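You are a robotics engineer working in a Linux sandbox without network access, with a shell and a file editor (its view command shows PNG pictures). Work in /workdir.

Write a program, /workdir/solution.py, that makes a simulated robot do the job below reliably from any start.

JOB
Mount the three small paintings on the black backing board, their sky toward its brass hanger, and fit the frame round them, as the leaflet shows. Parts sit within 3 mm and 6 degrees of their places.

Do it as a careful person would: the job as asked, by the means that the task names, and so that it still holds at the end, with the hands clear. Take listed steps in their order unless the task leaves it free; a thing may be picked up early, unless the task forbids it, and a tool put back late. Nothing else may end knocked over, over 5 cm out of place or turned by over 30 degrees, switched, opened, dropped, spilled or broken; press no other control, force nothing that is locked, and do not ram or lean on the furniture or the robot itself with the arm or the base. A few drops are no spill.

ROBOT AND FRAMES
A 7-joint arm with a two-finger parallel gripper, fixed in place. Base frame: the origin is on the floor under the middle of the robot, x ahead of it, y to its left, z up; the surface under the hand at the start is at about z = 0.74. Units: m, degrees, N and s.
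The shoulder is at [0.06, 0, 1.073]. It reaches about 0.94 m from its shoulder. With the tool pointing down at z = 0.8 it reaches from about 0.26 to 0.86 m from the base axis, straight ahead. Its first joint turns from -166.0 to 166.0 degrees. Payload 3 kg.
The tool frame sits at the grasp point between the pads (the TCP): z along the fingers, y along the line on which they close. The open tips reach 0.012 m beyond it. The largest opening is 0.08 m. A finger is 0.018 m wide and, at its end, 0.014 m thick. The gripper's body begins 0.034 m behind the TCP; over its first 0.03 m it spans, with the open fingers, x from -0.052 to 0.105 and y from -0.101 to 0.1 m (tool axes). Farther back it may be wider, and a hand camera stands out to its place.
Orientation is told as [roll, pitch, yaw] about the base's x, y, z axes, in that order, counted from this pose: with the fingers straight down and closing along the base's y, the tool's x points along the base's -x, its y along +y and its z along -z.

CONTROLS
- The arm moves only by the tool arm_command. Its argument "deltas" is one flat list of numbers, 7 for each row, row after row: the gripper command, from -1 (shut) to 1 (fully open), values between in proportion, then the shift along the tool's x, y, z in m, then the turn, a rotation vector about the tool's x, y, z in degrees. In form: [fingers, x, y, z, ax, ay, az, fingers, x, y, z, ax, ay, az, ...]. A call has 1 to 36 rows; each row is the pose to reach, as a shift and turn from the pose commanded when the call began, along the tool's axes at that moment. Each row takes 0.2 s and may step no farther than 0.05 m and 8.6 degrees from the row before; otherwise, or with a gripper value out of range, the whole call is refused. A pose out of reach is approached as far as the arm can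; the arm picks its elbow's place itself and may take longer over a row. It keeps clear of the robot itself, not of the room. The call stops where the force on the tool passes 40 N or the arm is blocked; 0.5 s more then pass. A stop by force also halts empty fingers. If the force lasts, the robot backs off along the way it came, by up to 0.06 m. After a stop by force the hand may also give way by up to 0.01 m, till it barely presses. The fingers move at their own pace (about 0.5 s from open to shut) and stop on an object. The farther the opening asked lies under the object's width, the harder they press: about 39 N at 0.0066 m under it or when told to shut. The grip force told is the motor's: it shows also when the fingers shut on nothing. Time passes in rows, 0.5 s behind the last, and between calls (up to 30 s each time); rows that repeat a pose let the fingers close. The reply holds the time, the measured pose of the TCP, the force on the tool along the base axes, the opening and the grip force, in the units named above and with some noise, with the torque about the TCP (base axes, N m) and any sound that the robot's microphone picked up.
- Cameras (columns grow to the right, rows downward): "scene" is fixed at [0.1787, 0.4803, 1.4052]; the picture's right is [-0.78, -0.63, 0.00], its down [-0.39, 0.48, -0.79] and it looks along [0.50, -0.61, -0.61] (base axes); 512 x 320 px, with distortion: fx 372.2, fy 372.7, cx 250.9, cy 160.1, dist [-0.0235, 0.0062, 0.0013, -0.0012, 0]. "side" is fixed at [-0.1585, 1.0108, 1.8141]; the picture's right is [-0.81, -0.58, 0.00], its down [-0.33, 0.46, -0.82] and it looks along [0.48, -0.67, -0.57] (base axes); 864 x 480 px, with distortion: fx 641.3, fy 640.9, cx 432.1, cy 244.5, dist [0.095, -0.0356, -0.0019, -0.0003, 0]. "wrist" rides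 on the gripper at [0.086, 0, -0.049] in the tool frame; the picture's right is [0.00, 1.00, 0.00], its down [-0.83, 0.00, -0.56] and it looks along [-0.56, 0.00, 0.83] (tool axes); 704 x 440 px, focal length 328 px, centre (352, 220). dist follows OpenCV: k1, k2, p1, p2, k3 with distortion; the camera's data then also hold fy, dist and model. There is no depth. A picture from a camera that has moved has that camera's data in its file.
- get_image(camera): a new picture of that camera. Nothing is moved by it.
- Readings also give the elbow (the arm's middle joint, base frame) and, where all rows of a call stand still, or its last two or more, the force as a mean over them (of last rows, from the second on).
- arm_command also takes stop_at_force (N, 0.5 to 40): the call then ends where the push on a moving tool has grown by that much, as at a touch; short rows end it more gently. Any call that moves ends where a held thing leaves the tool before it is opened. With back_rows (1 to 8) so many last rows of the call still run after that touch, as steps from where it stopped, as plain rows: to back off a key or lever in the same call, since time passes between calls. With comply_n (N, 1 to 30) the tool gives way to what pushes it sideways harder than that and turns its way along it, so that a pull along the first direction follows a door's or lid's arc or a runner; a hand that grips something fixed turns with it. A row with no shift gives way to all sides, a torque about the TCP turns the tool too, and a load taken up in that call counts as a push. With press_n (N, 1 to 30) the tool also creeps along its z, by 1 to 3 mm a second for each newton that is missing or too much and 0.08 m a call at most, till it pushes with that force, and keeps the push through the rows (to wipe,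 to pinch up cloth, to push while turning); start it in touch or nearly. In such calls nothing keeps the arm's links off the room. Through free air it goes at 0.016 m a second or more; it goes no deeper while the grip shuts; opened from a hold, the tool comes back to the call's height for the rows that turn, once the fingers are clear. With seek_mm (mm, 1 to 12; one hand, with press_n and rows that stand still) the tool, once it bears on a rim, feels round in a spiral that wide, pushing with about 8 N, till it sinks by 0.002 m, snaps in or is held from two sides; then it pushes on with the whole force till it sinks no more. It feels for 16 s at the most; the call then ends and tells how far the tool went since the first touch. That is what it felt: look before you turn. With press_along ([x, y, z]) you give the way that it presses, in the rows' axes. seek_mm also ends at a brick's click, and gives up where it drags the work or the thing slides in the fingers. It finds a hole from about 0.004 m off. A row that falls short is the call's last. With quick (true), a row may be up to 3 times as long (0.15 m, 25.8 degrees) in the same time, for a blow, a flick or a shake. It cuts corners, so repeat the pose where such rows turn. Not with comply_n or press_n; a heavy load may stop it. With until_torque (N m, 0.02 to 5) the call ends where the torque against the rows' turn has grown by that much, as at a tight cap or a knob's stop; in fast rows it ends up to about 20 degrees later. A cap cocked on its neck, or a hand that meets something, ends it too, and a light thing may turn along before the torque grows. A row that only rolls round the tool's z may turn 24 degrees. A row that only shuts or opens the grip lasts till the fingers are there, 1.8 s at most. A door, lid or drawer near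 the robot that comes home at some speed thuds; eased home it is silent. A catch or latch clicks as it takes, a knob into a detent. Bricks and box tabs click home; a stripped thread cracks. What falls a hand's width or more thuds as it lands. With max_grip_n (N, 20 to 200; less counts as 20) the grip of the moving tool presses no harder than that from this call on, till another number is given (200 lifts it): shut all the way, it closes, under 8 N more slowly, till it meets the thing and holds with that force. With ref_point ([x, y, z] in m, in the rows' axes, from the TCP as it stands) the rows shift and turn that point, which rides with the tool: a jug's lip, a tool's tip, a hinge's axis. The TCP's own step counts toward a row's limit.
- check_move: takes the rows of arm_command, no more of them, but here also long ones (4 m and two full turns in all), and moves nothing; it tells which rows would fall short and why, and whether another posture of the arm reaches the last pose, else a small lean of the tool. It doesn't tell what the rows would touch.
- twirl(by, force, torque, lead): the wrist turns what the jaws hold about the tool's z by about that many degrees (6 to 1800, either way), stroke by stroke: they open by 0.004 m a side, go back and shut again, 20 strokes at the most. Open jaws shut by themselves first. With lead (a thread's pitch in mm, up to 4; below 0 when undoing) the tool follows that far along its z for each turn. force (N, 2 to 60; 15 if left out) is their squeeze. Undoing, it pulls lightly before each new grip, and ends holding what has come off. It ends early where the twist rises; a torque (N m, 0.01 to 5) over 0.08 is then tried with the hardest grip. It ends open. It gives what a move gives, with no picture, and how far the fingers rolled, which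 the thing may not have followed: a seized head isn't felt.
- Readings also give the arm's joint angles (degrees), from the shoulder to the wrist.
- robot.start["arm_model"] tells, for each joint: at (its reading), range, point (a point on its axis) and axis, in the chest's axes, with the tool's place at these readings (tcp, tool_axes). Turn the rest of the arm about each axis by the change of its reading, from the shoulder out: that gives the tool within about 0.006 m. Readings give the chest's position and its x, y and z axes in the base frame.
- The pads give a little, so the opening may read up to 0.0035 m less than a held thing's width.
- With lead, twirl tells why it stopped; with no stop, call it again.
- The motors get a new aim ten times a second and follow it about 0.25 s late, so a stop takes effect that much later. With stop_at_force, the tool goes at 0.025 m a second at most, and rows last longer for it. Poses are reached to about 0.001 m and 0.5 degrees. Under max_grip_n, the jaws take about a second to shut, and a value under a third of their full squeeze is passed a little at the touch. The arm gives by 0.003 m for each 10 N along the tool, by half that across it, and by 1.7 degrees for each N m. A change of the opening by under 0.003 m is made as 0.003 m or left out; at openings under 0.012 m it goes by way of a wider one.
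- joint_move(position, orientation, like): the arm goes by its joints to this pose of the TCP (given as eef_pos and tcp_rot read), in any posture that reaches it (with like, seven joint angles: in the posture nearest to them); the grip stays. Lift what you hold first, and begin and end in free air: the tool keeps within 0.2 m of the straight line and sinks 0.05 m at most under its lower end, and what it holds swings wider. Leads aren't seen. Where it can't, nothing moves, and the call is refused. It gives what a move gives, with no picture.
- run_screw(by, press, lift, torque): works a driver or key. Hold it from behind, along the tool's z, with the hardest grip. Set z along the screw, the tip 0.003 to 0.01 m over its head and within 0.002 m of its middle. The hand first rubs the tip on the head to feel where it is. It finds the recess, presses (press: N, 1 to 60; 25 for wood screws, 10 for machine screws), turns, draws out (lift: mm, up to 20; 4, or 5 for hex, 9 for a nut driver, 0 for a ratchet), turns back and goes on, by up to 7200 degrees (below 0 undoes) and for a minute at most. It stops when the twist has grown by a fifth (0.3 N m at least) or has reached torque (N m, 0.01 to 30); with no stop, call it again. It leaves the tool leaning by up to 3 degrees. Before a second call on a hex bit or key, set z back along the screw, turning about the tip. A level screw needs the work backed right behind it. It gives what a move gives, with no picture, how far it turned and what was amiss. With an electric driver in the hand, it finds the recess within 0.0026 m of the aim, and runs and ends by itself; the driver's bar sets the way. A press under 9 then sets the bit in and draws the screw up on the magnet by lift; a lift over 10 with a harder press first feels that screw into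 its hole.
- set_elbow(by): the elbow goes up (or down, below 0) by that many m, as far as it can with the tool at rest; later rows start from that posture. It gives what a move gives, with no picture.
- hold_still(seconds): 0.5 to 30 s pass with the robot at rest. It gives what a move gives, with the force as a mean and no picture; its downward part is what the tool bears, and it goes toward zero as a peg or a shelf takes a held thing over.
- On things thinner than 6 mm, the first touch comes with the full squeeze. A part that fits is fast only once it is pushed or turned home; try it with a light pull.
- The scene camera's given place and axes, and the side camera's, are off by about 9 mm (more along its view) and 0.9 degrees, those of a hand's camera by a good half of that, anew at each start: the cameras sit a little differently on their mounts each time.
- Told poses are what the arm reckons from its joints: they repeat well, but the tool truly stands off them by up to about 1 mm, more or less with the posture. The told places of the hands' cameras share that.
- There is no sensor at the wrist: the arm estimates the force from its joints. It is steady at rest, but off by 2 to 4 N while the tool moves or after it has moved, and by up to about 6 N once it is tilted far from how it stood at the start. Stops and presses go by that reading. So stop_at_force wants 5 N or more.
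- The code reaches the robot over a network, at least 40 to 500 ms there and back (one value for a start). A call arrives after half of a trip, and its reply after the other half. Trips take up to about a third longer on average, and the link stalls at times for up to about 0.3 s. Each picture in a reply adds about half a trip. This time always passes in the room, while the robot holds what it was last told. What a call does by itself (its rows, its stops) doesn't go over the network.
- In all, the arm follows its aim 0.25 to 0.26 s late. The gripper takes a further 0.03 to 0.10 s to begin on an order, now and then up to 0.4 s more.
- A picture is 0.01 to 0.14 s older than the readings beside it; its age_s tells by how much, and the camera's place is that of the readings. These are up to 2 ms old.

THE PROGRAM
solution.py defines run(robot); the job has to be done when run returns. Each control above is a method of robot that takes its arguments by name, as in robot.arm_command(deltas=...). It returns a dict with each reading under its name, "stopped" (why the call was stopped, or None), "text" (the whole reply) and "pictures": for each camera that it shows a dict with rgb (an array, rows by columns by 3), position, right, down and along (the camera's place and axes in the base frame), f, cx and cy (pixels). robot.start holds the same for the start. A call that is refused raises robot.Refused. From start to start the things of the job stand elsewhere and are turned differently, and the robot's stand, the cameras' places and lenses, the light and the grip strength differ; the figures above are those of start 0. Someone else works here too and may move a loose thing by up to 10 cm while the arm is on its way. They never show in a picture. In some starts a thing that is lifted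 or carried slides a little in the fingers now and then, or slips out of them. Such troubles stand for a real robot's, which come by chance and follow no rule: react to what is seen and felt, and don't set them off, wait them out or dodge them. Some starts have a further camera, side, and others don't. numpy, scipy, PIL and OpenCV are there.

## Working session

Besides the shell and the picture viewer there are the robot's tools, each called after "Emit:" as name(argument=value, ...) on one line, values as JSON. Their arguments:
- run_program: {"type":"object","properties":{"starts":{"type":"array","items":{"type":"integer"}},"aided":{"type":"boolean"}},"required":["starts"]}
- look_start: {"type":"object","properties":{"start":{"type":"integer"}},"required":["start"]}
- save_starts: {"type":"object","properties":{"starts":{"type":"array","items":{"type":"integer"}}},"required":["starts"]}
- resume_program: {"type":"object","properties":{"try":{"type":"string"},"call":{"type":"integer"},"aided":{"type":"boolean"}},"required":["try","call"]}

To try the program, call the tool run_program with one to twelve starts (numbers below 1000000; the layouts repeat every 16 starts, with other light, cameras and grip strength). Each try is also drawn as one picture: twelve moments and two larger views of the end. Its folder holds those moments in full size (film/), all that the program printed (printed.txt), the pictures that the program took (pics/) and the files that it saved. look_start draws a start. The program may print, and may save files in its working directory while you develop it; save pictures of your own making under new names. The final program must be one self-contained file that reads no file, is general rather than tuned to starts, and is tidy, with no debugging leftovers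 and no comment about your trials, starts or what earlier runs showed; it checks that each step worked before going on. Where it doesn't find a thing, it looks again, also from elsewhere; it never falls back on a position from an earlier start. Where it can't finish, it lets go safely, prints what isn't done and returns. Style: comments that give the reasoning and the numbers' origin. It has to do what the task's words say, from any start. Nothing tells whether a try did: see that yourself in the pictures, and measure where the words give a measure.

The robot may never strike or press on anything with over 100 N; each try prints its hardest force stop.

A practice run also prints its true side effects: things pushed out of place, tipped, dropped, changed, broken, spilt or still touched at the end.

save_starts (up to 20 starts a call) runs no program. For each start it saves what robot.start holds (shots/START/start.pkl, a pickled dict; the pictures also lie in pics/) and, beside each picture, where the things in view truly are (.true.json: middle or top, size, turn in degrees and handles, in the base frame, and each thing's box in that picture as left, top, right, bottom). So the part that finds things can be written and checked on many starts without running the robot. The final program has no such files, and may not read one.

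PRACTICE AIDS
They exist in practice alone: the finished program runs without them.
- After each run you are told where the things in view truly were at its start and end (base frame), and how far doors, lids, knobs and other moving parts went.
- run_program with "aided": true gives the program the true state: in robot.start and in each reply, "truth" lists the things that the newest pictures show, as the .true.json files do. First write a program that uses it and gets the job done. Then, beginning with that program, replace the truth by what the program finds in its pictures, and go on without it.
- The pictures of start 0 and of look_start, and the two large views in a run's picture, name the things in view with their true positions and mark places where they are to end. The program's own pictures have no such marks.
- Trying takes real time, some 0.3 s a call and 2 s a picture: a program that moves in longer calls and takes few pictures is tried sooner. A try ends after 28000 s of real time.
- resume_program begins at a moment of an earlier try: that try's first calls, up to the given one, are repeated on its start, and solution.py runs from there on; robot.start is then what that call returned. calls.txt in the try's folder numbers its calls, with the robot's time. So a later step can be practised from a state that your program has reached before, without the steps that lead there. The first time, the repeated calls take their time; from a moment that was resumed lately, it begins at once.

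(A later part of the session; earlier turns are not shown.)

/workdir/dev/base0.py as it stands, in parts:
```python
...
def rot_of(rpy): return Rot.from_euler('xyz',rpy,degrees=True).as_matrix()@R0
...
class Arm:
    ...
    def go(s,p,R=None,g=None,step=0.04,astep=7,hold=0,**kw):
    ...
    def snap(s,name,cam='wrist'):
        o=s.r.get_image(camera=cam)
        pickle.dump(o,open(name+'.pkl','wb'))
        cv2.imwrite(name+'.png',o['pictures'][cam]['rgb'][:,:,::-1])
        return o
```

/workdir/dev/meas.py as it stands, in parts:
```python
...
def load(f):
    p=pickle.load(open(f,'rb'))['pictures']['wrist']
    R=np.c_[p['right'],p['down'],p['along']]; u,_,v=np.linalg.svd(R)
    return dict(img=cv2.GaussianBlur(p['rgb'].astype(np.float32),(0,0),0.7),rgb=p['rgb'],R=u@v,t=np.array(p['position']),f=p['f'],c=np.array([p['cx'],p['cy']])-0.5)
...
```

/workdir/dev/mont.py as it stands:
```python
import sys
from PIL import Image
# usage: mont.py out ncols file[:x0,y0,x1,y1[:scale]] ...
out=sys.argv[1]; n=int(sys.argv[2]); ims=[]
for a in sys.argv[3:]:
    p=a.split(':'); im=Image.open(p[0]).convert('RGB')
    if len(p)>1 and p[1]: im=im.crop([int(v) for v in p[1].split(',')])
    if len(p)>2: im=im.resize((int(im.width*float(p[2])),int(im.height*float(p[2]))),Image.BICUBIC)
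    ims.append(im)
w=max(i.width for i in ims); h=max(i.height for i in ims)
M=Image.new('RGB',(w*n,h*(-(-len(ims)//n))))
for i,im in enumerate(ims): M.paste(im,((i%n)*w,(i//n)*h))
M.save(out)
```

```bash
cd /workdir; cat > dev/pk.py <<'EOF'
import pickle,json,glob,numpy as np,cv2
def pic(f): return pickle.load(open(f,'rb'))['pictures']['wrist']
def sheet(ims,out,n=2,scale=1):
    ims=[cv2.resize(i,None,fx=scale,fy=scale,interpolation=cv2.INTER_AREA if scale<1 else cv2.INTER_CUBIC) for i in ims]
    while len(ims)%n: ims.append(ims[0]*0)
    cv2.imwrite(out,np.vstack([np.hstack(ims[i:i+n]) for i in range(0,len(ims),n)])[...,::-1])
STARTS=[17,19,21,22,23,24,25,26,29,31]
EOF
python3 - <<'EOF'
import sys; sys.path.insert(0,'dev')
from pk import *
sheet([pic(f'runs/006_start{s}/{n}.pkl')['rgb'] for s,n in [(17,'survey1'),(19,'survey1'),(21,'survey-1'),(22,'survey-1'),(23,'survey1'),(24,'first'),(25,'first'),(26,'survey1'),(29,'survey1'),(31,'survey-1'),(31,'part0'),(24,'part0')]],'/tmp/a.png',3,0.75)
for s in STARTS:
    d=json.load(open(f'runs/006_start{s}/data.json')); c=json.load(open(f'runs/006_start{s}/pics/000_wrist.json'))
    R=np.array(d['start']['arm_model']['tool_axes']).T
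    print(s,np.round(R.T@(np.array(c['position'])-d['start']['eef_pos']),4),np.round(R.T@c['along'],3),np.round(R.T@c['right'],3),c['f'],c['cx'],c['cy'],c.get('dist'),pic(f'runs/006_start{s}/first.pkl')['rgb'].shape)
EOF
```

```text
17 [ 0.0861 -0.0003 -0.0489] [-0.562  0.001  0.827] [ 0.001  1.    -0.001] 327.6 352.0 220.0 None (440, 704, 3)
19 [ 0.0866  0.0003 -0.049 ] [-0.562  0.002  0.827] [ 0.003  1.    -0.   ] 327.6 352.0 220.0 None (440, 704, 3)
21 [ 0.0853 -0.0003 -0.0488] [-0.562  0.001  0.827] [ 0.     1.    -0.001] 327.6 352.0 220.0 None (440, 704, 3)
22 [ 0.0853  0.     -0.0491] [-0.562 -0.001  0.827] [-0.     1.     0.002] 327.6 352.0 220.0 None (440, 704, 3)
23 [ 0.0854  0.     -0.0487] [-0.562  0.002  0.827] [ 0.002  1.    -0.002] 327.6 352.0 220.0 None (440, 704, 3)
24 [ 0.0859  0.0006 -0.0489] [-0.561 -0.001  0.828] [0.001 1.    0.002] 327.6 352.0 220.0 None (440, 704, 3)
25 [ 0.0852 -0.     -0.0488] [-0.563  0.     0.827] [-0.001  1.    -0.001] 327.6 352.0 220.0 None (440, 704, 3)
26 [ 0.0855  0.001  -0.0488] [-0.562  0.     0.827] [-0.001  1.    -0.001] 327.6 352.0 220.0 None (440, 704, 3)
29 [ 0.0858  0.0003 -0.0488] [-0.561  0.001  0.828] [-0.     1.    -0.002] 327.6 352.0 220.0 None (440, 704, 3)
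31 [ 0.0852 -0.     -0.0489] [-0.563  0.     0.827] [-0.  1. -0.] 327.6 352.0 220.0 None (440, 704, 3)
```

View /tmp/a.png

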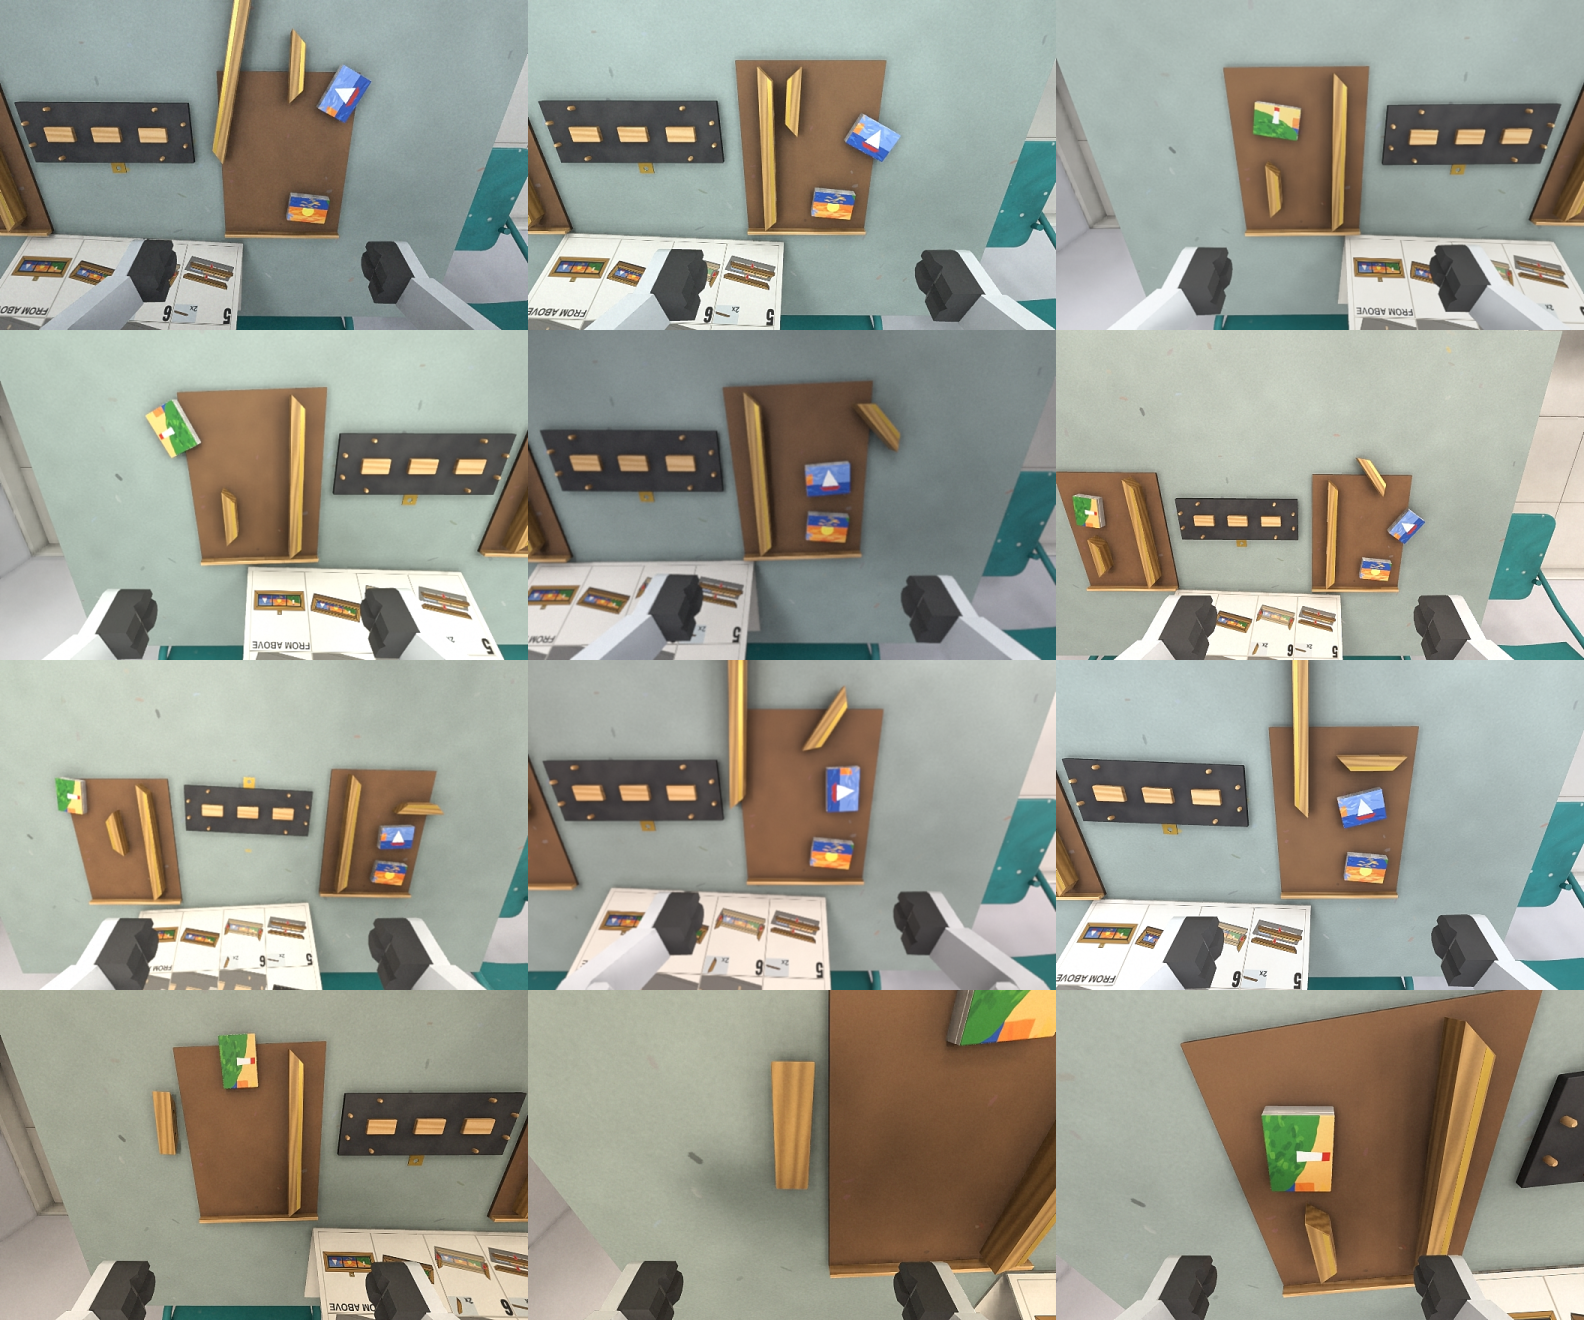

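```bash
cd /workdir; cat dev/base0.py > solution.py; cat >> solution.py <<'EOF'
def run(robot):
    import io,contextlib
    a=Arm(robot); up=np.array([0,0,1.])
    def truth(n):
        o=a.snap(n); t=min([t for t in o['truth'] if t['name'].startswith('short')],key=lambda t:np.hypot(t['centre'][0]-.42,t['centre'][1]+.35)); L.append((n,t['centre'],t['yaw'],t['tilt'],t['foot_top_z'])); return t
    L=[]
    def roll(name,c,w,h,d,pre,direction=1):
        # rolls toward +x*direction
        piv=np.array([c[0]+direction*w/2,c[1],0.74]); e=np.array([direction,0,0.])
        def tcp(th,r_less):
            v=np.array([-d,h]); v=v*(1-r_less/np.linalg.norm(v)); cs,sn=np.cos(th),np.sin(th)
            return piv+e*(v[0]*cs+v[1]*sn+0.009)+up*(-v[0]*sn+v[1]*cs+0.012)
        a.go(tcp(0,0)+0.06*up,rot_of([0,0,0]),g=-0.4); a.go(tcp(0,0)+0.003*up,step=0.01)
        for k,ths in enumerate(([0,0,0],range(3,31,3),range(33,61,3),range(63,79,3))):
            P=[tcp(np.radians(t),pre) for t in ths]
            o=robot.arm_command(deltas=[float(x) for p in P for x in (a.g,*(a.R.T@(p-a.p)),0,0,0)]); a.p=P[-1]
            L.append((np.round((np.array(o['eef_pos'])-a.p)*1e3,1),o['contact_force'])); truth(f'{name}_{k}')
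        a.go(a.p+0.01*e+0.002*up,step=0.003); a.go(a.p+0.06*up); return truth(name+'_end')
    with contextlib.redirect_stdout(io.StringIO()):
        a.go([0.592,-0.496,0.85],rot_of([0,0,-3]),g=0); a.go([0.592,-0.496,0.760],step=0.015); a.go(a.p,g=-1,hold=2); a.go([0.592,-0.496,0.81]); a.snap('heldside')
        a.go([0.42,-0.35,0.81],rot_of([0,0,-90])); a.go([0.42,-0.35,0.7603],step=0.01); a.go(a.p,g=0,hold=2); a.go([0.42,-0.35,0.85]); t=truth('set')
        a.go([0.46,-0.35,0.85],rot_of([0,0,180-1e-3-360]) if 0 else rot_of([0,0,0])); truth('side')
        t=roll('r1',t['centre'],0.026,0.020,0.006,0.0015)
        for i,(d,pre) in enumerate([(0.006,0.001),(0.005,0.002),(0.008,0.0015)]):
            h=round(t['foot_top_z'][1]-0.74,3); t=roll('r%d'%(i+2),t['centre'],0.046-h,h,d,pre)
    for l in L: print(l)
EOF
```

```text
(no output)
```

Emit:
run_program(starts=[31], aided=true)

```text
start 31: the program ran to its end; ended at 74 s after 64 calls; force stops 0; side effects: none; picture: runs/007_start31/film.png
truly, at the start (base frame, m): backing board middle [0.61, -0.08, 0.749], turned -90.0 degrees; lighthouse painting middle [0.502, -0.376, 0.754], turned 3.0 degrees; sunset painting middle [0.713, 0.236, 0.754], turned -96.0 degrees; sailing boat painting middle [0.623, 0.235, 0.754], turned 93.0 degrees; long frame moulding middle [0.624, 0.125, 0.759], turned 0.0 degrees; long frame moulding middle [0.621, -0.292, 0.759], turned 2.0 degrees; short frame moulding middle [0.592, -0.496, 0.75], turned 177.0 degrees; short frame moulding middle [0.52, 0.273, 0.759], turned 172.0 degrees; painting parts board middle [0.629, 0.19, 0.749], turned -90.0 degrees
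truly, at the end (base frame, m): backing board middle [0.61, -0.08, 0.749], turned -90.0 degrees; lighthouse painting middle [0.502, -0.376, 0.754], turned 3.0 degrees; sunset painting middle [0.713, 0.236, 0.754], turned -96.0 degrees; sailing boat painting middle [0.623, 0.235, 0.754], turned 93.0 degrees; long frame moulding middle [0.624, 0.125, 0.759], turned 0.0 degrees; long frame moulding middle [0.621, -0.292, 0.759], turned 2.0 degrees; short frame moulding middle [0.625, -0.513, 0.75], turned -163.0 degrees; short frame moulding middle [0.52, 0.273, 0.759], turned 172.0 degrees; moulding parts board middle [0.628, -0.357, 0.749], turned -88.0 degrees
('set', [0.531, -0.51, 0.75], -164.0, 90, [0.74, 0.76])
('side', [0.531, -0.51, 0.75], -164.0, 90, [0.74, 0.76])
(array([ 0.2, -0.2,  0.9]), [-0.8, 0.0, 1.6])
('r1_0', [0.531, -0.51, 0.75], -164.0, 90, [0.74, 0.76])
(array([0.3, 0. , 0.8]), [-0.5, 1.9, -0.7])
('r1_1', [0.532, -0.51, 0.75], -164.0, 90, [0.74, 0.76])
(array([ 0.7, -0.8,  5.4]), [-2.1, -0.5, 7.5])
('r1_2', [0.541, -0.511, 0.75], -164.0, 90, [0.74, 0.76])
(array([ 0.6, -1.8,  9.7]), [-4.9, 1.3, 17.0])
('r1_3', [0.544, -0.511, 0.75], -164.0, 90, [0.74, 0.76])
('r1_end', [0.554, -0.51, 0.75], -164.0, 90, [0.74, 0.76])
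(array([ 0.4, -0.4,  0.4]), [0.7, 0.0, 1.9])
('r2_0', [0.554, -0.51, 0.75], -164.0, 90, [0.74, 0.76])
(array([ 0.3, -0.1,  0.5]), [0.5, 1.3, -1.3])
('r2_1', [0.554, -0.51, 0.75], -164.0, 90, [0.74, 0.76])
(array([ 0.7, -0.9,  5. ]), [-2.3, -0.6, 7.8])
('r2_2', [0.563, -0.511, 0.75], -164.0, 90, [0.74, 0.76])
(array([ 1.2, -1.9,  9.8]), [-4.6, -0.4, 15.4])
('r2_3', [0.567, -0.512, 0.75], -164.0, 90, [0.74, 0.76])
('r2_end', [0.576, -0.511, 0.75], -163.0, 90, [0.74, 0.76])
(array([ 0.3, -0.5,  1.4]), [0.3, -1.0, 2.3])
('r3_0', [0.577, -0.511, 0.75], -163.0, 90, [0.74, 0.76])
(array([-0.2, -1.1,  1.7]), [0.2, 0.2, 1.6])
('r3_1', [0.584, -0.512, 0.75], -163.0, 90, [0.74, 0.76])
(array([ 0.4, -2. ,  6.8]), [-2.7, -0.6, 8.4])
('r3_2', [0.592, -0.513, 0.75], -163.0, 90, [0.74, 0.76])
(array([ 0.4, -2.4, 11.2]), [-6.7, -0.6, 18.7])
('r3_3', [0.595, -0.513, 0.75], -163.0, 90, [0.74, 0.76])
('r3_end', [0.605, -0.513, 0.75], -163.0, 90, [0.74, 0.76])
(array([ 0.3, -0.6,  1. ]), [0.7, 0.2, 0.1])
('r4_0', [0.605, -0.513, 0.75], -163.0, 90, [0.74, 0.76])
(array([0.4, 0. , 1. ]), [-1.1, -0.4, -1.7])
('r4_1', [0.605, -0.513, 0.75], -163.0, 90, [0.74, 0.76])
(array([ 0.3, -0.2,  3.8]), [-1.9, 1.4, 3.7])
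('r4_2', [0.61, -0.513, 0.75], -163.0, 90, [0.74, 0.76])
(array([ 0.4, -0.6,  8.2]), [-3.6, 2.0, 11.6])
('r4_3', [0.614, -0.513, 0.75], -163.0, 90, [0.74, 0.76])
('r4_end', [0.625, -0.513, 0.75], -163.0, 90, [0.74, 0.76])
```

```bash
cd /workdir/runs/007_start31; python3 ../../dev/mont.py /tmp/a.png 2 heldside.png set.png; python3 -c "
import pickle
for n in ['heldside','set']:
    o=pickle.load(open(n+'.pkl','rb')); print([t for t in o['truth'] if 'short' in t['name']])"
```

```text
[{'name': 'short frame moulding', 'centre': [0.531, -0.51, 0.75], 'size': [0.101, 0.02, 0.026], 'yaw': -164.0, 'tilt': 90, 'foot_top_z': [0.74, 0.76]}, {'name': 'short frame moulding', 'centre': [0.52, 0.273, 0.759], 'size': [0.101, 0.02, 0.026], 'yaw': 172.0, 'tilt': 0, 'foot_top_z': [0.746, 0.772]}]
[{'name': 'short frame moulding', 'centre': [0.531, -0.51, 0.75], 'size': [0.101, 0.02, 0.026], 'yaw': -164.0, 'tilt': 90, 'foot_top_z': [0.74, 0.76]}, {'name': 'short frame moulding', 'centre': [0.52, 0.273, 0.759], 'size': [0.101, 0.02, 0.026], 'yaw': 172.0, 'tilt': 0, 'foot_top_z': [0.746, 0.772]}]
```

View /tmp/a.png

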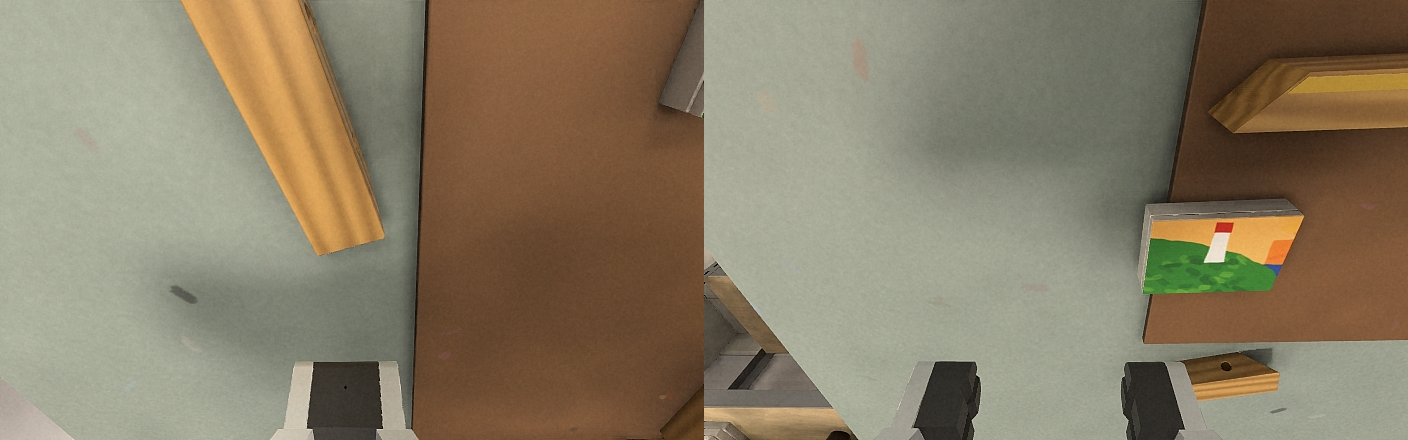

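```bash
cd /workdir; python3 - <<'EOF'
s=open('solution.py').read()
old=s[s.index("        a.go([0.592,-0.496,0.85]"):s.index("        a.go([0.42,-0.35,0.81]")]
new='''        c=[0.592,-0.496]; y=-3
        for k in range(4):
            a.go([c[0],c[1],0.83],rot_of([0,0,y]),g=0.1); t=truth('look'); c=t['centre']; y=(t['yaw']+90)%180-90
            a.go([c[0],c[1],0.83],rot_of([0,0,y])); a.go([c[0],c[1],0.760],step=0.015); o=a.go(a.p,g=-1,hold=2); a.go([c[0],c[1],0.81])
            L.append(('gap',o['finger_gap']))
            if o['finger_gap']>0.02: break
        truth('heldside')
'''
s=s.replace(old,new).replace("+0.012)\n","+0.0115)\n")
s=s.replace("    for l in L: print(l)","    for l in L:\n        if l[0] is not None: print(*l)")
open('solution.py','w').write(s)
EOF
```

```text
(no output)
```

Emit:
run_program(starts=[31], aided=true)

```text
start 31: the program ran to its end; ended at 75 s after 66 calls; force stops 0; side effects: none; picture: runs/008_start31/film.png
truly, at the start (base frame, m): backing board middle [0.61, -0.08, 0.749], turned -90.0 degrees; lighthouse painting middle [0.502, -0.376, 0.754], turned 3.0 degrees; sunset painting middle [0.713, 0.236, 0.754], turned -96.0 degrees; sailing boat painting middle [0.623, 0.235, 0.754], turned 93.0 degrees; long frame moulding middle [0.624, 0.125, 0.759], turned 0.0 degrees; long frame moulding middle [0.621, -0.292, 0.759], turned 2.0 degrees; short frame moulding middle [0.592, -0.496, 0.75], turned 177.0 degrees; short frame moulding middle [0.52, 0.273, 0.759], turned 172.0 degrees; painting parts board middle [0.629, 0.19, 0.749], turned -90.0 degrees
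truly, at the end (base frame, m): backing board middle [0.61, -0.08, 0.749], turned -90.0 degrees; lighthouse painting middle [0.516, -0.377, 0.754], turned -1.0 degrees; sunset painting middle [0.713, 0.236, 0.754], turned -96.0 degrees; sailing boat painting middle [0.623, 0.235, 0.754], turned 93.0 degrees; long frame moulding middle [0.624, 0.125, 0.759], turned 0.0 degrees; long frame moulding middle [0.621, -0.292, 0.759], turned 2.0 degrees; short frame moulding middle [0.424, -0.35, 0.75], turned 90.0 degrees; short frame moulding middle [0.52, 0.273, 0.759], turned 172.0 degrees; moulding parts board middle [0.628, -0.357, 0.749], turned -88.0 degrees
look [0.592, -0.496, 0.75] 177.0 90 [0.74, 0.76]
gap 0.025
heldside [0.592, -0.497, 0.8] 177.0 90 [0.79, 0.81]
set [0.42, -0.351, 0.75] 90.0 90 [0.74, 0.76]
side [0.42, -0.351, 0.75] 90.0 90 [0.74, 0.76]
[ 0.8 -0.1  1.5] [-1.4, 0.1, 2.3]
r1_0 [0.42, -0.352, 0.75] 90.0 90 [0.74, 0.76]
[ 0.4 -0.1  1.6] [-0.4, -1.2, 2.4]
r1_1 [0.426, -0.351, 0.752] 90.0 78 [0.74, 0.765]
[-0.1 -0.6 -0. ] [0.1, -0.3, -0.2]
r1_2 [0.421, -0.352, 0.75] 90.0 90 [0.74, 0.76]
[ 0.5 -0.6  0.3] [-1.6, -0.4, 0.0]
r1_3 [0.421, -0.352, 0.75] 90.0 90 [0.74, 0.76]
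r1_end [0.421, -0.352, 0.75] 90.0 90 [0.74, 0.76]
[ 0.1 -0.8  1.2] [0.9, 0.1, 1.1]
r2_0 [0.421, -0.352, 0.75] 90.0 90 [0.74, 0.76]
[ 0.2 -0.4  0.8] [-1.6, -0.9, -0.9]
r2_1 [0.423, -0.351, 0.75] 90.0 90 [0.74, 0.76]
[ 0.6 -0.3 -0.2] [-0.4, -0.7, -0.1]
r2_2 [0.423, -0.351, 0.75] 90.0 90 [0.74, 0.76]
[ 0.2 -0.7  0.6] [-0.1, 1.2, -1.6]
r2_3 [0.423, -0.351, 0.75] 90.0 90 [0.74, 0.76]
r2_end [0.423, -0.351, 0.75] 90.0 90 [0.74, 0.76]
[ 0.5 -0.8  2. ] [-1.0, 1.2, 5.2]
r3_0 [0.424, -0.351, 0.75] 90.0 90 [0.74, 0.76]
[ 1.1 -0.6  2. ] [1.3, 0.9, 3.8]
r3_1 [0.43, -0.351, 0.755] 90.0 61 [0.74, 0.77]
[ 0.7  0.2 -0. ] [-1.6, -0.3, 1.0]
r3_2 [0.423, -0.35, 0.75] 90.0 90 [0.74, 0.76]
[ 0.2 -0.2  0. ] [-0.7, -0.1, 0.5]
r3_3 [0.423, -0.35, 0.75] 90.0 90 [0.74, 0.76]
r3_end [0.423, -0.35, 0.75] 90.0 90 [0.74, 0.76]
[ 0.3 -0.1  1.5] [-0.9, 1.1, 1.9]
r4_0 [0.423, -0.35, 0.75] 90.0 90 [0.74, 0.76]
[ 0.8 -0.6  0.2] [-1.4, 0.2, -0.5]
r4_1 [0.424, -0.35, 0.75] 90.0 90 [0.74, 0.76]
[ 0.5 -0.6 -0.3] [1.3, 1.5, -1.4]
r4_2 [0.424, -0.35, 0.75] 90.0 90 [0.74, 0.76]
[ 0.7 -0.1 -0.1] [-0.9, -0.7, -0.3]
r4_3 [0.424, -0.35, 0.75] 90.0 90 [0.74, 0.76]
r4_end [0.424, -0.35, 0.75] 90.0 90 [0.74, 0.76]
```

```bash
cd /workdir; python3 - <<'EOF'
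s=open('solution.py').read()
s=s.replace("-0.35,","-0.08,").replace("t['centre'][1]+.35)","t['centre'][1]+.3)")
old=s[s.index("        for k,ths in"):s.index("        a.go(a.p+0.01*e")]
new='''        for k,ths in enumerate(([0,0,0]+list(range(3,76,3)),)):
            P=[tcp(np.radians(t),pre) for t in ths]
            o=robot.arm_command(deltas=[float(x) for p in P for x in (a.g,*(a.R.T@(p-a.p)),0,0,0)]); a.p=P[-1]
            L.append((name,h,d,pre,np.round((np.array(o['eef_pos'])-a.p)*1e3,1),o['contact_force'],o['stopped'])); truth(f'{name}_{k}')
'''
s=s.replace(old,new)
old=s[s.index("        t=roll('r1'"):s.index("    for l in L")]
new='''        for i,(d,pre) in enumerate([(0.007,0.004),(0.005,0.004),(0.009,0.004),(0.007,0.006),(0.010,0.006),(0.005,0.006),(0.012,0.004),(0.007,0.003)]):
            for rep in range(2):
                h=round(t['foot_top_z'][1]-0.74,3)
                if h>0.023: t=roll('back%d'%i,t['centre'],0.02,0.026,0.007,0.004,-1)
            h=round(t['foot_top_z'][1]-0.74,3); t=roll('r%d'%i,t['centre'],0.046-h,h,d,pre)
'''
s=s.replace(old,new)
open('solution.py','w').write(s)
EOF
```

```text
(no output)
```

Emit:
run_program(starts=[31], aided=true)

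```text
start 31: the program ran to its end; ended at 94 s after 70 calls; force stops 3, the hardest at 40 N; side effects: none; picture: runs/009_start31/film.png
truly, at the start (base frame, m): backing board middle [0.61, -0.08, 0.749], turned -90.0 degrees; lighthouse painting middle [0.502, -0.376, 0.754], turned 3.0 degrees; sunset painting middle [0.713, 0.236, 0.754], turned -96.0 degrees; sailing boat painting middle [0.623, 0.235, 0.754], turned 93.0 degrees; long frame moulding middle [0.624, 0.125, 0.759], turned 0.0 degrees; long frame moulding middle [0.621, -0.292, 0.759], turned 2.0 degrees; short frame moulding middle [0.592, -0.496, 0.75], turned 177.0 degrees; short frame moulding middle [0.52, 0.273, 0.759], turned 172.0 degrees; painting parts board middle [0.629, 0.19, 0.749], turned -90.0 degrees
truly, at the end (base frame, m): backing board middle [0.625, -0.08, 0.749], turned -90.0 degrees; lighthouse painting middle [0.502, -0.376, 0.754], turned 3.0 degrees; sunset painting middle [0.713, 0.236, 0.754], turned -96.0 degrees; sailing boat painting middle [0.623, 0.235, 0.754], turned 93.0 degrees; long frame moulding middle [0.624, 0.125, 0.759], turned 0.0 degrees; long frame moulding middle [0.621, -0.292, 0.759], turned 2.0 degrees; short frame moulding middle [0.544, -0.083, 0.75], turned 90.0 degrees; short frame moulding middle [0.52, 0.273, 0.759], turned 172.0 degrees; moulding parts board middle [0.628, -0.357, 0.749], turned -88.0 degrees; painting parts board middle [0.629, 0.19, 0.749], turned -90.0 degrees; triptych leaflet middle [0.906, -0.041, 0.873], turned -92.0 degrees
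look [0.592, -0.496, 0.75] 177.0 90 [0.74, 0.76]
gap 0.025
heldside [0.592, -0.497, 0.8] 177.0 90 [0.79, 0.81]
set [0.421, -0.081, 0.75] 90.0 90 [0.74, 0.76]
side [0.421, -0.081, 0.75] 90.0 90 [0.74, 0.76]
r0 0.02 0.007 0.004 [-20.1  -0.6  10.6] [-0.6, 1.1, -1.3] stopped in row 2: the force on the tool passed its limit at 40 N (the readings are from after the stop); the commanded pose is now the measured one
r0_0 [0.421, -0.081, 0.75] 90.0 90 [0.74, 0.76]
r0_end [0.421, -0.081, 0.75] 90.0 90 [0.74, 0.76]
r1 0.02 0.005 0.004 [-19.3  -0.2  12.7] [0.5, -1.4, -0.3] stopped in row 2: the force on the tool passed its limit at 40 N (the readings are from after the stop); the commanded pose is now the measured one
r1_0 [0.421, -0.081, 0.75] 90.0 90 [0.74, 0.76]
r1_end [0.421, -0.081, 0.75] 90.0 90 [0.74, 0.76]
r2 0.02 0.009 0.004 [-0.6 -0.5  8.7] [-9.9, -0.5, 31.5] None
r2_0 [0.443, -0.082, 0.75] 89.0 90 [0.74, 0.76]
r2_end [0.453, -0.082, 0.75] 90.0 90 [0.74, 0.76]
r3 0.02 0.007 0.006 [ 1.5 -1.8 11.6] [-4.4, 0.0, 29.6] None
r3_0 [0.474, -0.083, 0.75] 90.0 90 [0.74, 0.76]
r3_end [0.484, -0.082, 0.75] 90.0 90 [0.74, 0.76]
r4 0.02 0.01 0.006 [ 0.5 -1.1  9.2] [-5.9, 0.2, 23.6] None
r4_0 [0.505, -0.084, 0.75] 89.0 90 [0.74, 0.76]
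r4_end [0.515, -0.083, 0.75] 89.0 90 [0.74, 0.76]
r5 0.02 0.005 0.006 [-16.7  -0.1  13.2] [-1.0, 0.5, -1.5] stopped in row 2: the force on the tool passed its limit at 40 N (the readings are from after the stop); the commanded pose is now the measured one
r5_0 [0.516, -0.083, 0.75] 89.0 90 [0.74, 0.76]
r5_end [0.516, -0.083, 0.75] 89.0 90 [0.74, 0.76]
r6 0.02 0.012 0.004 [-0.7 -0.6  6.3] [-5.9, 1.1, 15.8] None
r6_0 [0.537, -0.083, 0.75] 90.0 90 [0.74, 0.76]
r6_end [0.546, -0.083, 0.75] 90.0 90 [0.74, 0.76]
r7 0.02 0.007 0.003 [-0.6  0.   0.7] [-0.4, 0.8, -0.5] None
r7_0 [0.544, -0.083, 0.75] 90.0 90 [0.74, 0.76]
r7_end [0.544, -0.083, 0.75] 90.0 90 [0.74, 0.76]
```

```bash
cd /workdir
cat dev/base0.py > solution.py; cat >> solution.py <<'EOF'
def run(robot):
    import io,contextlib
    a=Arm(robot); up=np.array([0,0,1.]); L=[]
    def pick(o): return min([t for t in o['truth'] if t['name'].startswith('short')],key=lambda t:np.hypot(t['centre'][0]-.42,t['centre'][1]+.3))
    def truth(n): return pick(a.snap(n))
    def roll(name,t,d,pre,mode,lean):
        c=t['centre']; h=round(t['foot_top_z'][1]-0.74,3); w=0.046-h
        yw=np.radians(t['yaw']); e=np.array([np.sin(yw),-np.cos(yw),0]); e*=np.sign(e[0])*(1 if c[0]<0.42 else -1)
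        ax=np.cross(up,e); y=np.degrees(np.arctan(e[1]/e[0]))
        piv=np.array([c[0],c[1]-0.0,0.74])+e*w/2
        R=rot_of([0,0,y if mode=='side' else y+90]); R=Rot.from_rotvec(ax*lean,degrees=True).as_matrix()@R
        ee=Rot.from_rotvec(ax*lean,degrees=True).apply(e)
        off=(ee*0.009 if mode=='side' else -ee*0.030)-R[:,2]*0.0115
        def tcp(th,r_less):
            v=np.array([-d,h]); v=v*(1-r_less/np.linalg.norm(v)); cs,sn=np.cos(th),np.sin(th)
            return piv+e*(v[0]*cs+v[1]*sn)+up*(-v[0]*sn+v[1]*cs)+off
        a.go(tcp(0,0)+0.06*up,R,g=-0.4 if mode=='side' else 0.5); a.snap(name); a.go(tcp(0,0)+0.003*up,step=0.01); a.go(tcp(0,0)-pre*up,step=0.0007)
        s=f'{name} {mode} h={h} d={d} pre={pre} lean={lean} dir={e[0]:.0f}: ez={(a.last["eef_pos"][2]-a.p[2])*1e3:.1f} '
        for k in range(0,72,9):
            P=[tcp(np.radians(k+j),pre) for j in (3,6,9)]
            o=robot.arm_command(deltas=[float(x) for p in P for x in (a.g,*(a.R.T@(p-a.p)),0,0,0)]); a.p=P[-1]; q=pick(o)
            s+=f"| {k+9}: t{q['tilt']} x{(np.array(q['centre'])-c)@e*1e3:.0f} ez{(o['eef_pos'][2]-a.p[2])*1e3:.1f} "
            if o['stopped']: a.p=np.array(o['eef_pos']); s+='STOP'; break
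        a.go(a.p+0.008*e+0.004*up,step=0.003); a.go(a.p+0.07*up); t=truth(name+'_end'); L.append(s+f"=> {t['tilt']} {t['yaw']}"); return t
    with contextlib.redirect_stdout(io.StringIO()):
        c=[0.592,-0.496]; y=-3
        for k in range(4):
            a.go([c[0],c[1],0.83],rot_of([0,0,y]),g=0.1); t=truth('look'); c=t['centre']; y=(t['yaw']+90)%180-90
            a.go([c[0],c[1],0.83],rot_of([0,0,y])); a.go([c[0],c[1],0.760],step=0.015); o=a.go(a.p,g=-1,hold=2); a.go([c[0],c[1],0.81])
            if o['finger_gap']>0.02: break
        a.go([0.40,-0.08,0.81],rot_of([0,0,-90])); a.go([0.40,-0.08,0.7603],step=0.01); a.go(a.p,g=0,hold=2); a.go([0.40,-0.08,0.85]); t=truth('set')
        for i,(d,pre,mode,lean) in enumerate([(.004,.002,'side',0),(.0055,.0025,'side',0),(.004,.0025,'side',-20),(.004,.002,'pad',0),(.0055,.0025,'pad',0),(.004,.0025,'pad',-10),(.0025,.002,'pad',0),(.004,.0035,'side',0)]):
            for rep in range(2):
                if t['foot_top_z'][1]>0.763: t=roll('back%d'%i,t,0.004,0.002,'pad',0)
            t=roll('r%d'%i,t,d,pre,mode,lean)
    for l in L: print(l)
EOF
```

```text
(no output)
```

Emit:
run_program(starts=[31], aided=true)

```text
start 31: the program crashed; ended at 26 s after 16 calls; force stops 0; side effects: none; picture: runs/010_start31/film.png
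truly, at the start (base frame, m): backing board middle [0.61, -0.08, 0.749], turned -90.0 degrees; lighthouse painting middle [0.502, -0.376, 0.754], turned 3.0 degrees; sunset painting middle [0.713, 0.236, 0.754], turned -96.0 degrees; sailing boat painting middle [0.623, 0.235, 0.754], turned 93.0 degrees; long frame moulding middle [0.624, 0.125, 0.759], turned 0.0 degrees; long frame moulding middle [0.621, -0.292, 0.759], turned 2.0 degrees; short frame moulding middle [0.592, -0.496, 0.75], turned 177.0 degrees; short frame moulding middle [0.52, 0.273, 0.759], turned 172.0 degrees; painting parts board middle [0.629, 0.19, 0.749], turned -90.0 degrees
truly, at the end (base frame, m): backing board middle [0.61, -0.08, 0.749], turned -90.0 degrees; lighthouse painting middle [0.502, -0.376, 0.754], turned 3.0 degrees; sunset painting middle [0.713, 0.236, 0.754], turned -96.0 degrees; sailing boat painting middle [0.623, 0.235, 0.754], turned 93.0 degrees; long frame moulding middle [0.624, 0.125, 0.759], turned 0.0 degrees; long frame moulding middle [0.621, -0.292, 0.759], turned 2.0 degrees; short frame moulding middle [0.599, -0.489, 0.753], turned 151.0 degrees; short frame moulding middle [0.52, 0.273, 0.759], turned 172.0 degrees; moulding parts board middle [0.628, -0.357, 0.749], turned -88.0 degrees
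Traceback (most recent call last):
  File "solution.py", line 69, in run
    if t['foot_top_z'][1]>0.763: t=roll('back%d'%i,t,0.004,0.002,'pad',0)
                                   ~~~~^^^^^^^^^^^^^^^^^^^^^^^^^^^^^^^^^^
  File "solution.py", line 56, in roll
    o=robot.arm_command(deltas=[float(x) for p in P for x in (a.g,*(a.R.T@(p-a.p)),0,0,0)]); a.p=P[-1]; q=pick(o)
Refused: row 1 steps farther than a row can; nothing moved
```

```bash
cd /workdir/runs/010_start31; cat calls.txt | tr '\n' ';'; python3 -c "
import pickle,glob
for n in ['look','set','back0']:
    o=pickle.load(open(n+'.pkl','rb')); print(n,[t for t in o['truth'] if 'short' in t['name']][0])"; python3 ../../dev/mont.py /tmp/a.png 3 look.png::0.7 set.png::0.7 back0.png::0.7; ls film
```

```text
1 3.6 s arm_command;2 3.6 s get_image;3 4.4 s arm_command;4 6.0 s arm_command;5 7.4 s arm_command;6 8.5 s arm_command;7 11.7 s arm_command;8 13.2 s arm_command;9 14.6 s arm_command;10 16.0 s arm_command;11 16.1 s get_image;12 20.7 s arm_command;13 20.7 s get_image;14 22.7 s arm_command;15 25.7 s arm_command;look {'name': 'short frame moulding', 'centre': [0.592, -0.496, 0.75], 'size': [0.101, 0.02, 0.026], 'yaw': 177.0, 'tilt': 90, 'foot_top_z': [0.74, 0.76]}
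set {'name': 'short frame moulding', 'centre': [0.599, -0.489, 0.753], 'size': [0.101, 0.02, 0.026], 'yaw': 151.0, 'tilt': 96, 'foot_top_z': [0.739, 0.768]}
back0 {'name': 'short frame moulding', 'centre': [0.599, -0.489, 0.753], 'size': [0.101, 0.02, 0.026], 'yaw': 151.0, 'tilt': 96, 'foot_top_z': [0.739, 0.768]}
00_0s.png
01_0s.png
02_6s.png
03_6s.png
04_12s.png
05_12s.png
06_21s.png
07_21s.png
08_26s.png
09_26s.png
10_26s.png
11_26s.png
```

View /tmp/a.png

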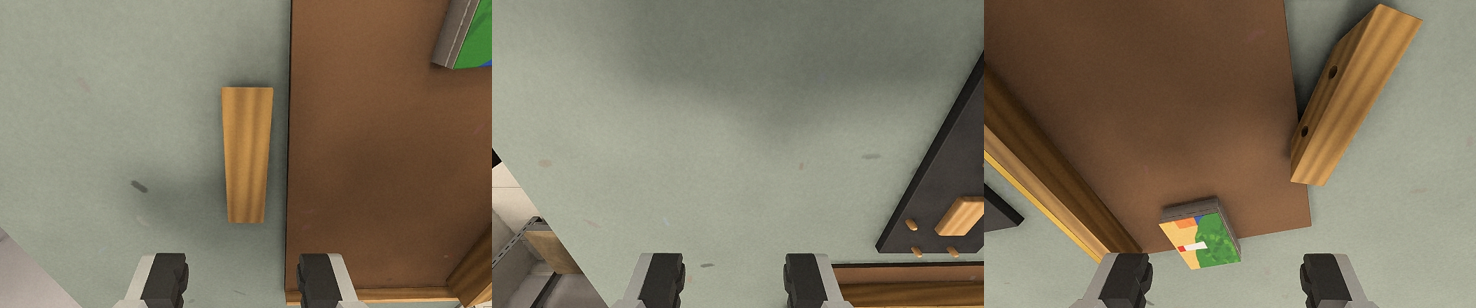

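```bash
cd /workdir; python3 - <<'EOF'
s=open('solution.py').read()
old=s[s.index("            if o['finger_gap']>0.02: break"):s.index("        for i,(d,pre,mode")]
new='''            if o['finger_gap']<0.015: continue
            o=a.go([0.40,-0.08,0.81],rot_of([0,0,-90])); L.append(o['stopped'])
            if o['stopped'] or o['finger_gap']<0.015: continue
            a.go([0.40,-0.08,0.7603],step=0.01); a.go(a.p,g=0,hold=2); a.go([0.40,-0.08,0.85]); t=truth('set'); break
'''
s=s.replace(old,new)
open('solution.py','w').write(s)
EOF
```

```text
(no output)
```

Emit:
run_program(starts=[31], aided=true)

```text
start 31: the program ran to its end; ended at 160 s after 131 calls; force stops 0; side effects: none; picture: runs/011_start31/film.png
truly, at the start (base frame, m): backing board middle [0.61, -0.08, 0.749], turned -90.0 degrees; lighthouse painting middle [0.502, -0.376, 0.754], turned 3.0 degrees; sunset painting middle [0.713, 0.236, 0.754], turned -96.0 degrees; sailing boat painting middle [0.623, 0.235, 0.754], turned 93.0 degrees; long frame moulding middle [0.624, 0.125, 0.759], turned 0.0 degrees; long frame moulding middle [0.621, -0.292, 0.759], turned 2.0 degrees; short frame moulding middle [0.592, -0.496, 0.75], turned 177.0 degrees; short frame moulding middle [0.52, 0.273, 0.759], turned 172.0 degrees; painting parts board middle [0.629, 0.19, 0.749], turned -90.0 degrees
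truly, at the end (base frame, m): backing board middle [0.61, -0.08, 0.749], turned -90.0 degrees; lighthouse painting middle [0.502, -0.376, 0.754], turned 3.0 degrees; sunset painting middle [0.713, 0.236, 0.754], turned -96.0 degrees; sailing boat painting middle [0.623, 0.235, 0.754], turned 93.0 degrees; long frame moulding middle [0.624, 0.125, 0.759], turned 0.0 degrees; long frame moulding middle [0.621, -0.292, 0.759], turned 2.0 degrees; short frame moulding middle [0.364, -0.083, 0.75], turned 89.0 degrees; short frame moulding middle [0.52, 0.273, 0.759], turned 172.0 degrees; painting parts board middle [0.629, 0.19, 0.749], turned -90.0 degrees; moulding parts board middle [0.628, -0.357, 0.749], turned -88.0 degrees
None
r0 side h=0.02 d=0.004 pre=0.002 lean=0 dir=1: ez=2.3 | 9: t78 x2 ez1.9 | 18: t68 x4 ez1.7 | 27: t89 x-3 ez-0.4 | 36: t90 x-3 ez-0.2 | 45: t90 x-3 ez0.3 | 54: t90 x-3 ez-0.3 | 63: t90 x-3 ez-0.4 | 72: t90 x-3 ez0.1 => 90 90.0
r1 side h=0.02 d=0.0055 pre=0.0025 lean=0 dir=1: ez=2.8 | 9: t78 x2 ez2.8 | 18: t68 x4 ez2.4 | 27: t60 x6 ez2.1 | 36: t90 x-15 ez0.4 | 45: t90 x-15 ez-0.1 | 54: t90 x-15 ez-0.4 | 63: t90 x-15 ez-0.1 | 72: t90 x-15 ez-0.0 => 90 90.0
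r2 side h=0.02 d=0.004 pre=0.0025 lean=-20 dir=1: ez=2.8 | 9: t83 x2 ez2.7 | 18: t73 x4 ez2.7 | 27: t65 x6 ez2.7 | 36: t90 x-2 ez-0.0 | 45: t90 x-2 ez0.1 | 54: t90 x-2 ez-0.4 | 63: t90 x-2 ez-0.4 | 72: t90 x-2 ez-0.4 => 90 90.0
r3 pad h=0.02 d=0.004 pre=0.002 lean=0 dir=1: ez=2.2 | 9: t79 x2 ez1.6 | 18: t70 x4 ez1.3 | 27: t90 x-3 ez-0.6 | 36: t90 x-3 ez-0.0 | 45: t90 x-3 ez0.2 | 54: t90 x-3 ez-0.2 | 63: t90 x-3 ez-0.3 | 72: t90 x-3 ez-0.2 => 90 90.0
r4 pad h=0.02 d=0.0055 pre=0.0025 lean=0 dir=1: ez=2.8 | 9: t84 x3 ez2.1 | 18: t75 x5 ez2.4 | 27: t67 x7 ez2.1 | 36: t90 x-3 ez-0.6 | 45: t90 x-3 ez-0.2 | 54: t90 x-3 ez-0.2 | 63: t90 x-3 ez-0.4 | 72: t90 x-3 ez-0.4 => 90 90.0
r5 pad h=0.02 d=0.004 pre=0.0025 lean=-10 dir=1: ez=2.5 | 9: t79 x2 ez2.3 | 18: t72 x4 ez2.0 | 27: t80 x-6 ez0.2 | 36: t90 x-3 ez-0.2 | 45: t90 x-3 ez-0.0 | 54: t90 x-3 ez0.0 | 63: t90 x-3 ez1.7 | 72: t90 x-3 ez3.5 => 90 89.0
r6 pad h=0.02 d=0.0025 pre=0.002 lean=0 dir=1: ez=2.0 | 9: t80 x2 ez1.4 | 18: t71 x4 ez1.4 | 27: t90 x-2 ez-0.4 | 36: t90 x-2 ez0.0 | 45: t90 x-2 ez-0.2 | 54: t90 x-2 ez-0.3 | 63: t90 x-2 ez-0.4 | 72: t90 x-2 ez-0.5 => 90 89.0
r7 side h=0.02 d=0.004 pre=0.0035 lean=0 dir=1: ez=3.6 | 9: t77 x3 ez3.5 | 18: t68 x5 ez3.2 | 27: t90 x-6 ez-0.7 | 36: t90 x-6 ez-1.0 | 45: t90 x-6 ez-0.4 | 54: t90 x-6 ez0.2 | 63: t90 x-6 ez-0.3 | 72: t90 x-6 ez-0.1 => 90 89.0
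```

```bash
cd /workdir
python3 - <<'EOF'
s=open('solution.py').read()
old=s[s.index("    def roll("):s.index("    with contextlib")]
new='''    def roll(name,t,d,pres,leans,steps=True):
        # finger's front edge stands d behind the pivot edge; leans: tool lead over the face at 0,15,30,45,60,75 deg
        c=t['centre']; h=round(t['foot_top_z'][1]-0.74,3); w=0.046-h
        yw=np.radians(t['yaw']); e=np.array([np.sin(yw),-np.cos(yw),0]); e*=np.sign(e[1])
        ax=np.cross(up,e); y=np.degrees(np.arctan2(e[1],e[0]))
        piv=np.array([c[0],c[1],0.74])+e*w/2; K=[0,15,30,45,60,75]
        def tcp(th,extra=0):
            lead=np.interp(th,K,leans); Q=Rot.from_rotvec(ax*th,degrees=True).as_matrix(); T=Rot.from_rotvec(ax*(th+lead),degrees=True).as_matrix()
            R=T@rot_of([0,0,y]); front=lead>=0
            v=-e*(d if front else d+0.018)+up*h
            return piv+Q@v+T@(e*(-0.009 if front else 0.009)+up*0.0115)+up*(extra-1e-3*np.interp(th,K,pres)),R
        p,R=tcp(0,0.06); a.go(p,R,g=-0.4); a.snap(name); a.go(tcp(0,0.005)[0],step=0.01); a.go(tcp(0)[0],step=0.0007)
        s=f'{name} h={h} d={d} pre={pres} lean={leans}: ez={(a.last["eef_pos"][2]-a.p[2])*1e3:.1f} '
        for k in range(0,63,9):
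            P=[tcp(k+j) for j in (2,4,6,7.5,9)]
            o=robot.arm_command(deltas=[float(x) for p,R in P for x in (a.g,*(a.R.T@(p-a.p)),*Rot.from_matrix(a.R.T@R).as_rotvec(degrees=True))]); a.p,a.R=P[-1]; q=pick(o)
            s+=f"| {k+9}: t{q['tilt']} x{(np.array(q['centre'])-c)@e*1e3:.0f} ez{(o['eef_pos'][2]-a.p[2])*1e3:.1f} "
            if o['stopped']: a.p=np.array(o['eef_pos']); a.R=rot_of(o['tcp_rot']); s+='STOP'; break
        a.go(a.p+0.012*e+0.002*up,step=0.002); a.go(a.p+0.07*up); t=truth(name+'_end'); L.append(s+f"=> {t['tilt']} {t['yaw']} {t['centre']}"); return t
'''
s=s.replace(old,new)
s=s.replace("[0.40,-0.08,0.81],rot_of([0,0,-90])","[0.40,-0.2,0.81],rot_of([0,0,0])").replace("0.40,-0.08,","0.40,-0.2,")
old=s[s.index("        for i,(d,pre,mode"):s.index("    for l in L")]
new='''        for i,(d,pres,leans) in enumerate([(.004,[1.5]*6,[5,3,0,0,0,0]),(.004,[1.5]*6,[25,10,0,-3,-12,-27]),(.002,[1.5,1.5,1.5,1,.7,.5],[20,5,-1,-5,-20,-35]),(-.0125,[1.5,1,.3,.3,.6,1],[-1,-15,-30,-45,-60,-75]),(-.0125,[1.5,.6,0,0,0,0],[-1,-15,-30,-45,-60,-75]),(.002,[2.5]*6,[10,5,0,0,-8,-23])]):
            for rep in range(3):
                if t['foot_top_z'][1]>0.763: t=roll('back%d'%i,t,0.002,[1.5]*6,[15,5,0,0,-10,-25])
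            t=roll('r%d'%i,t,d,pres,leans)
'''
s=s.replace(old,new)
open('solution.py','w').write(s); open('dev/rolltest.py','w').write(s)
EOF
```

```text
(no output)
```

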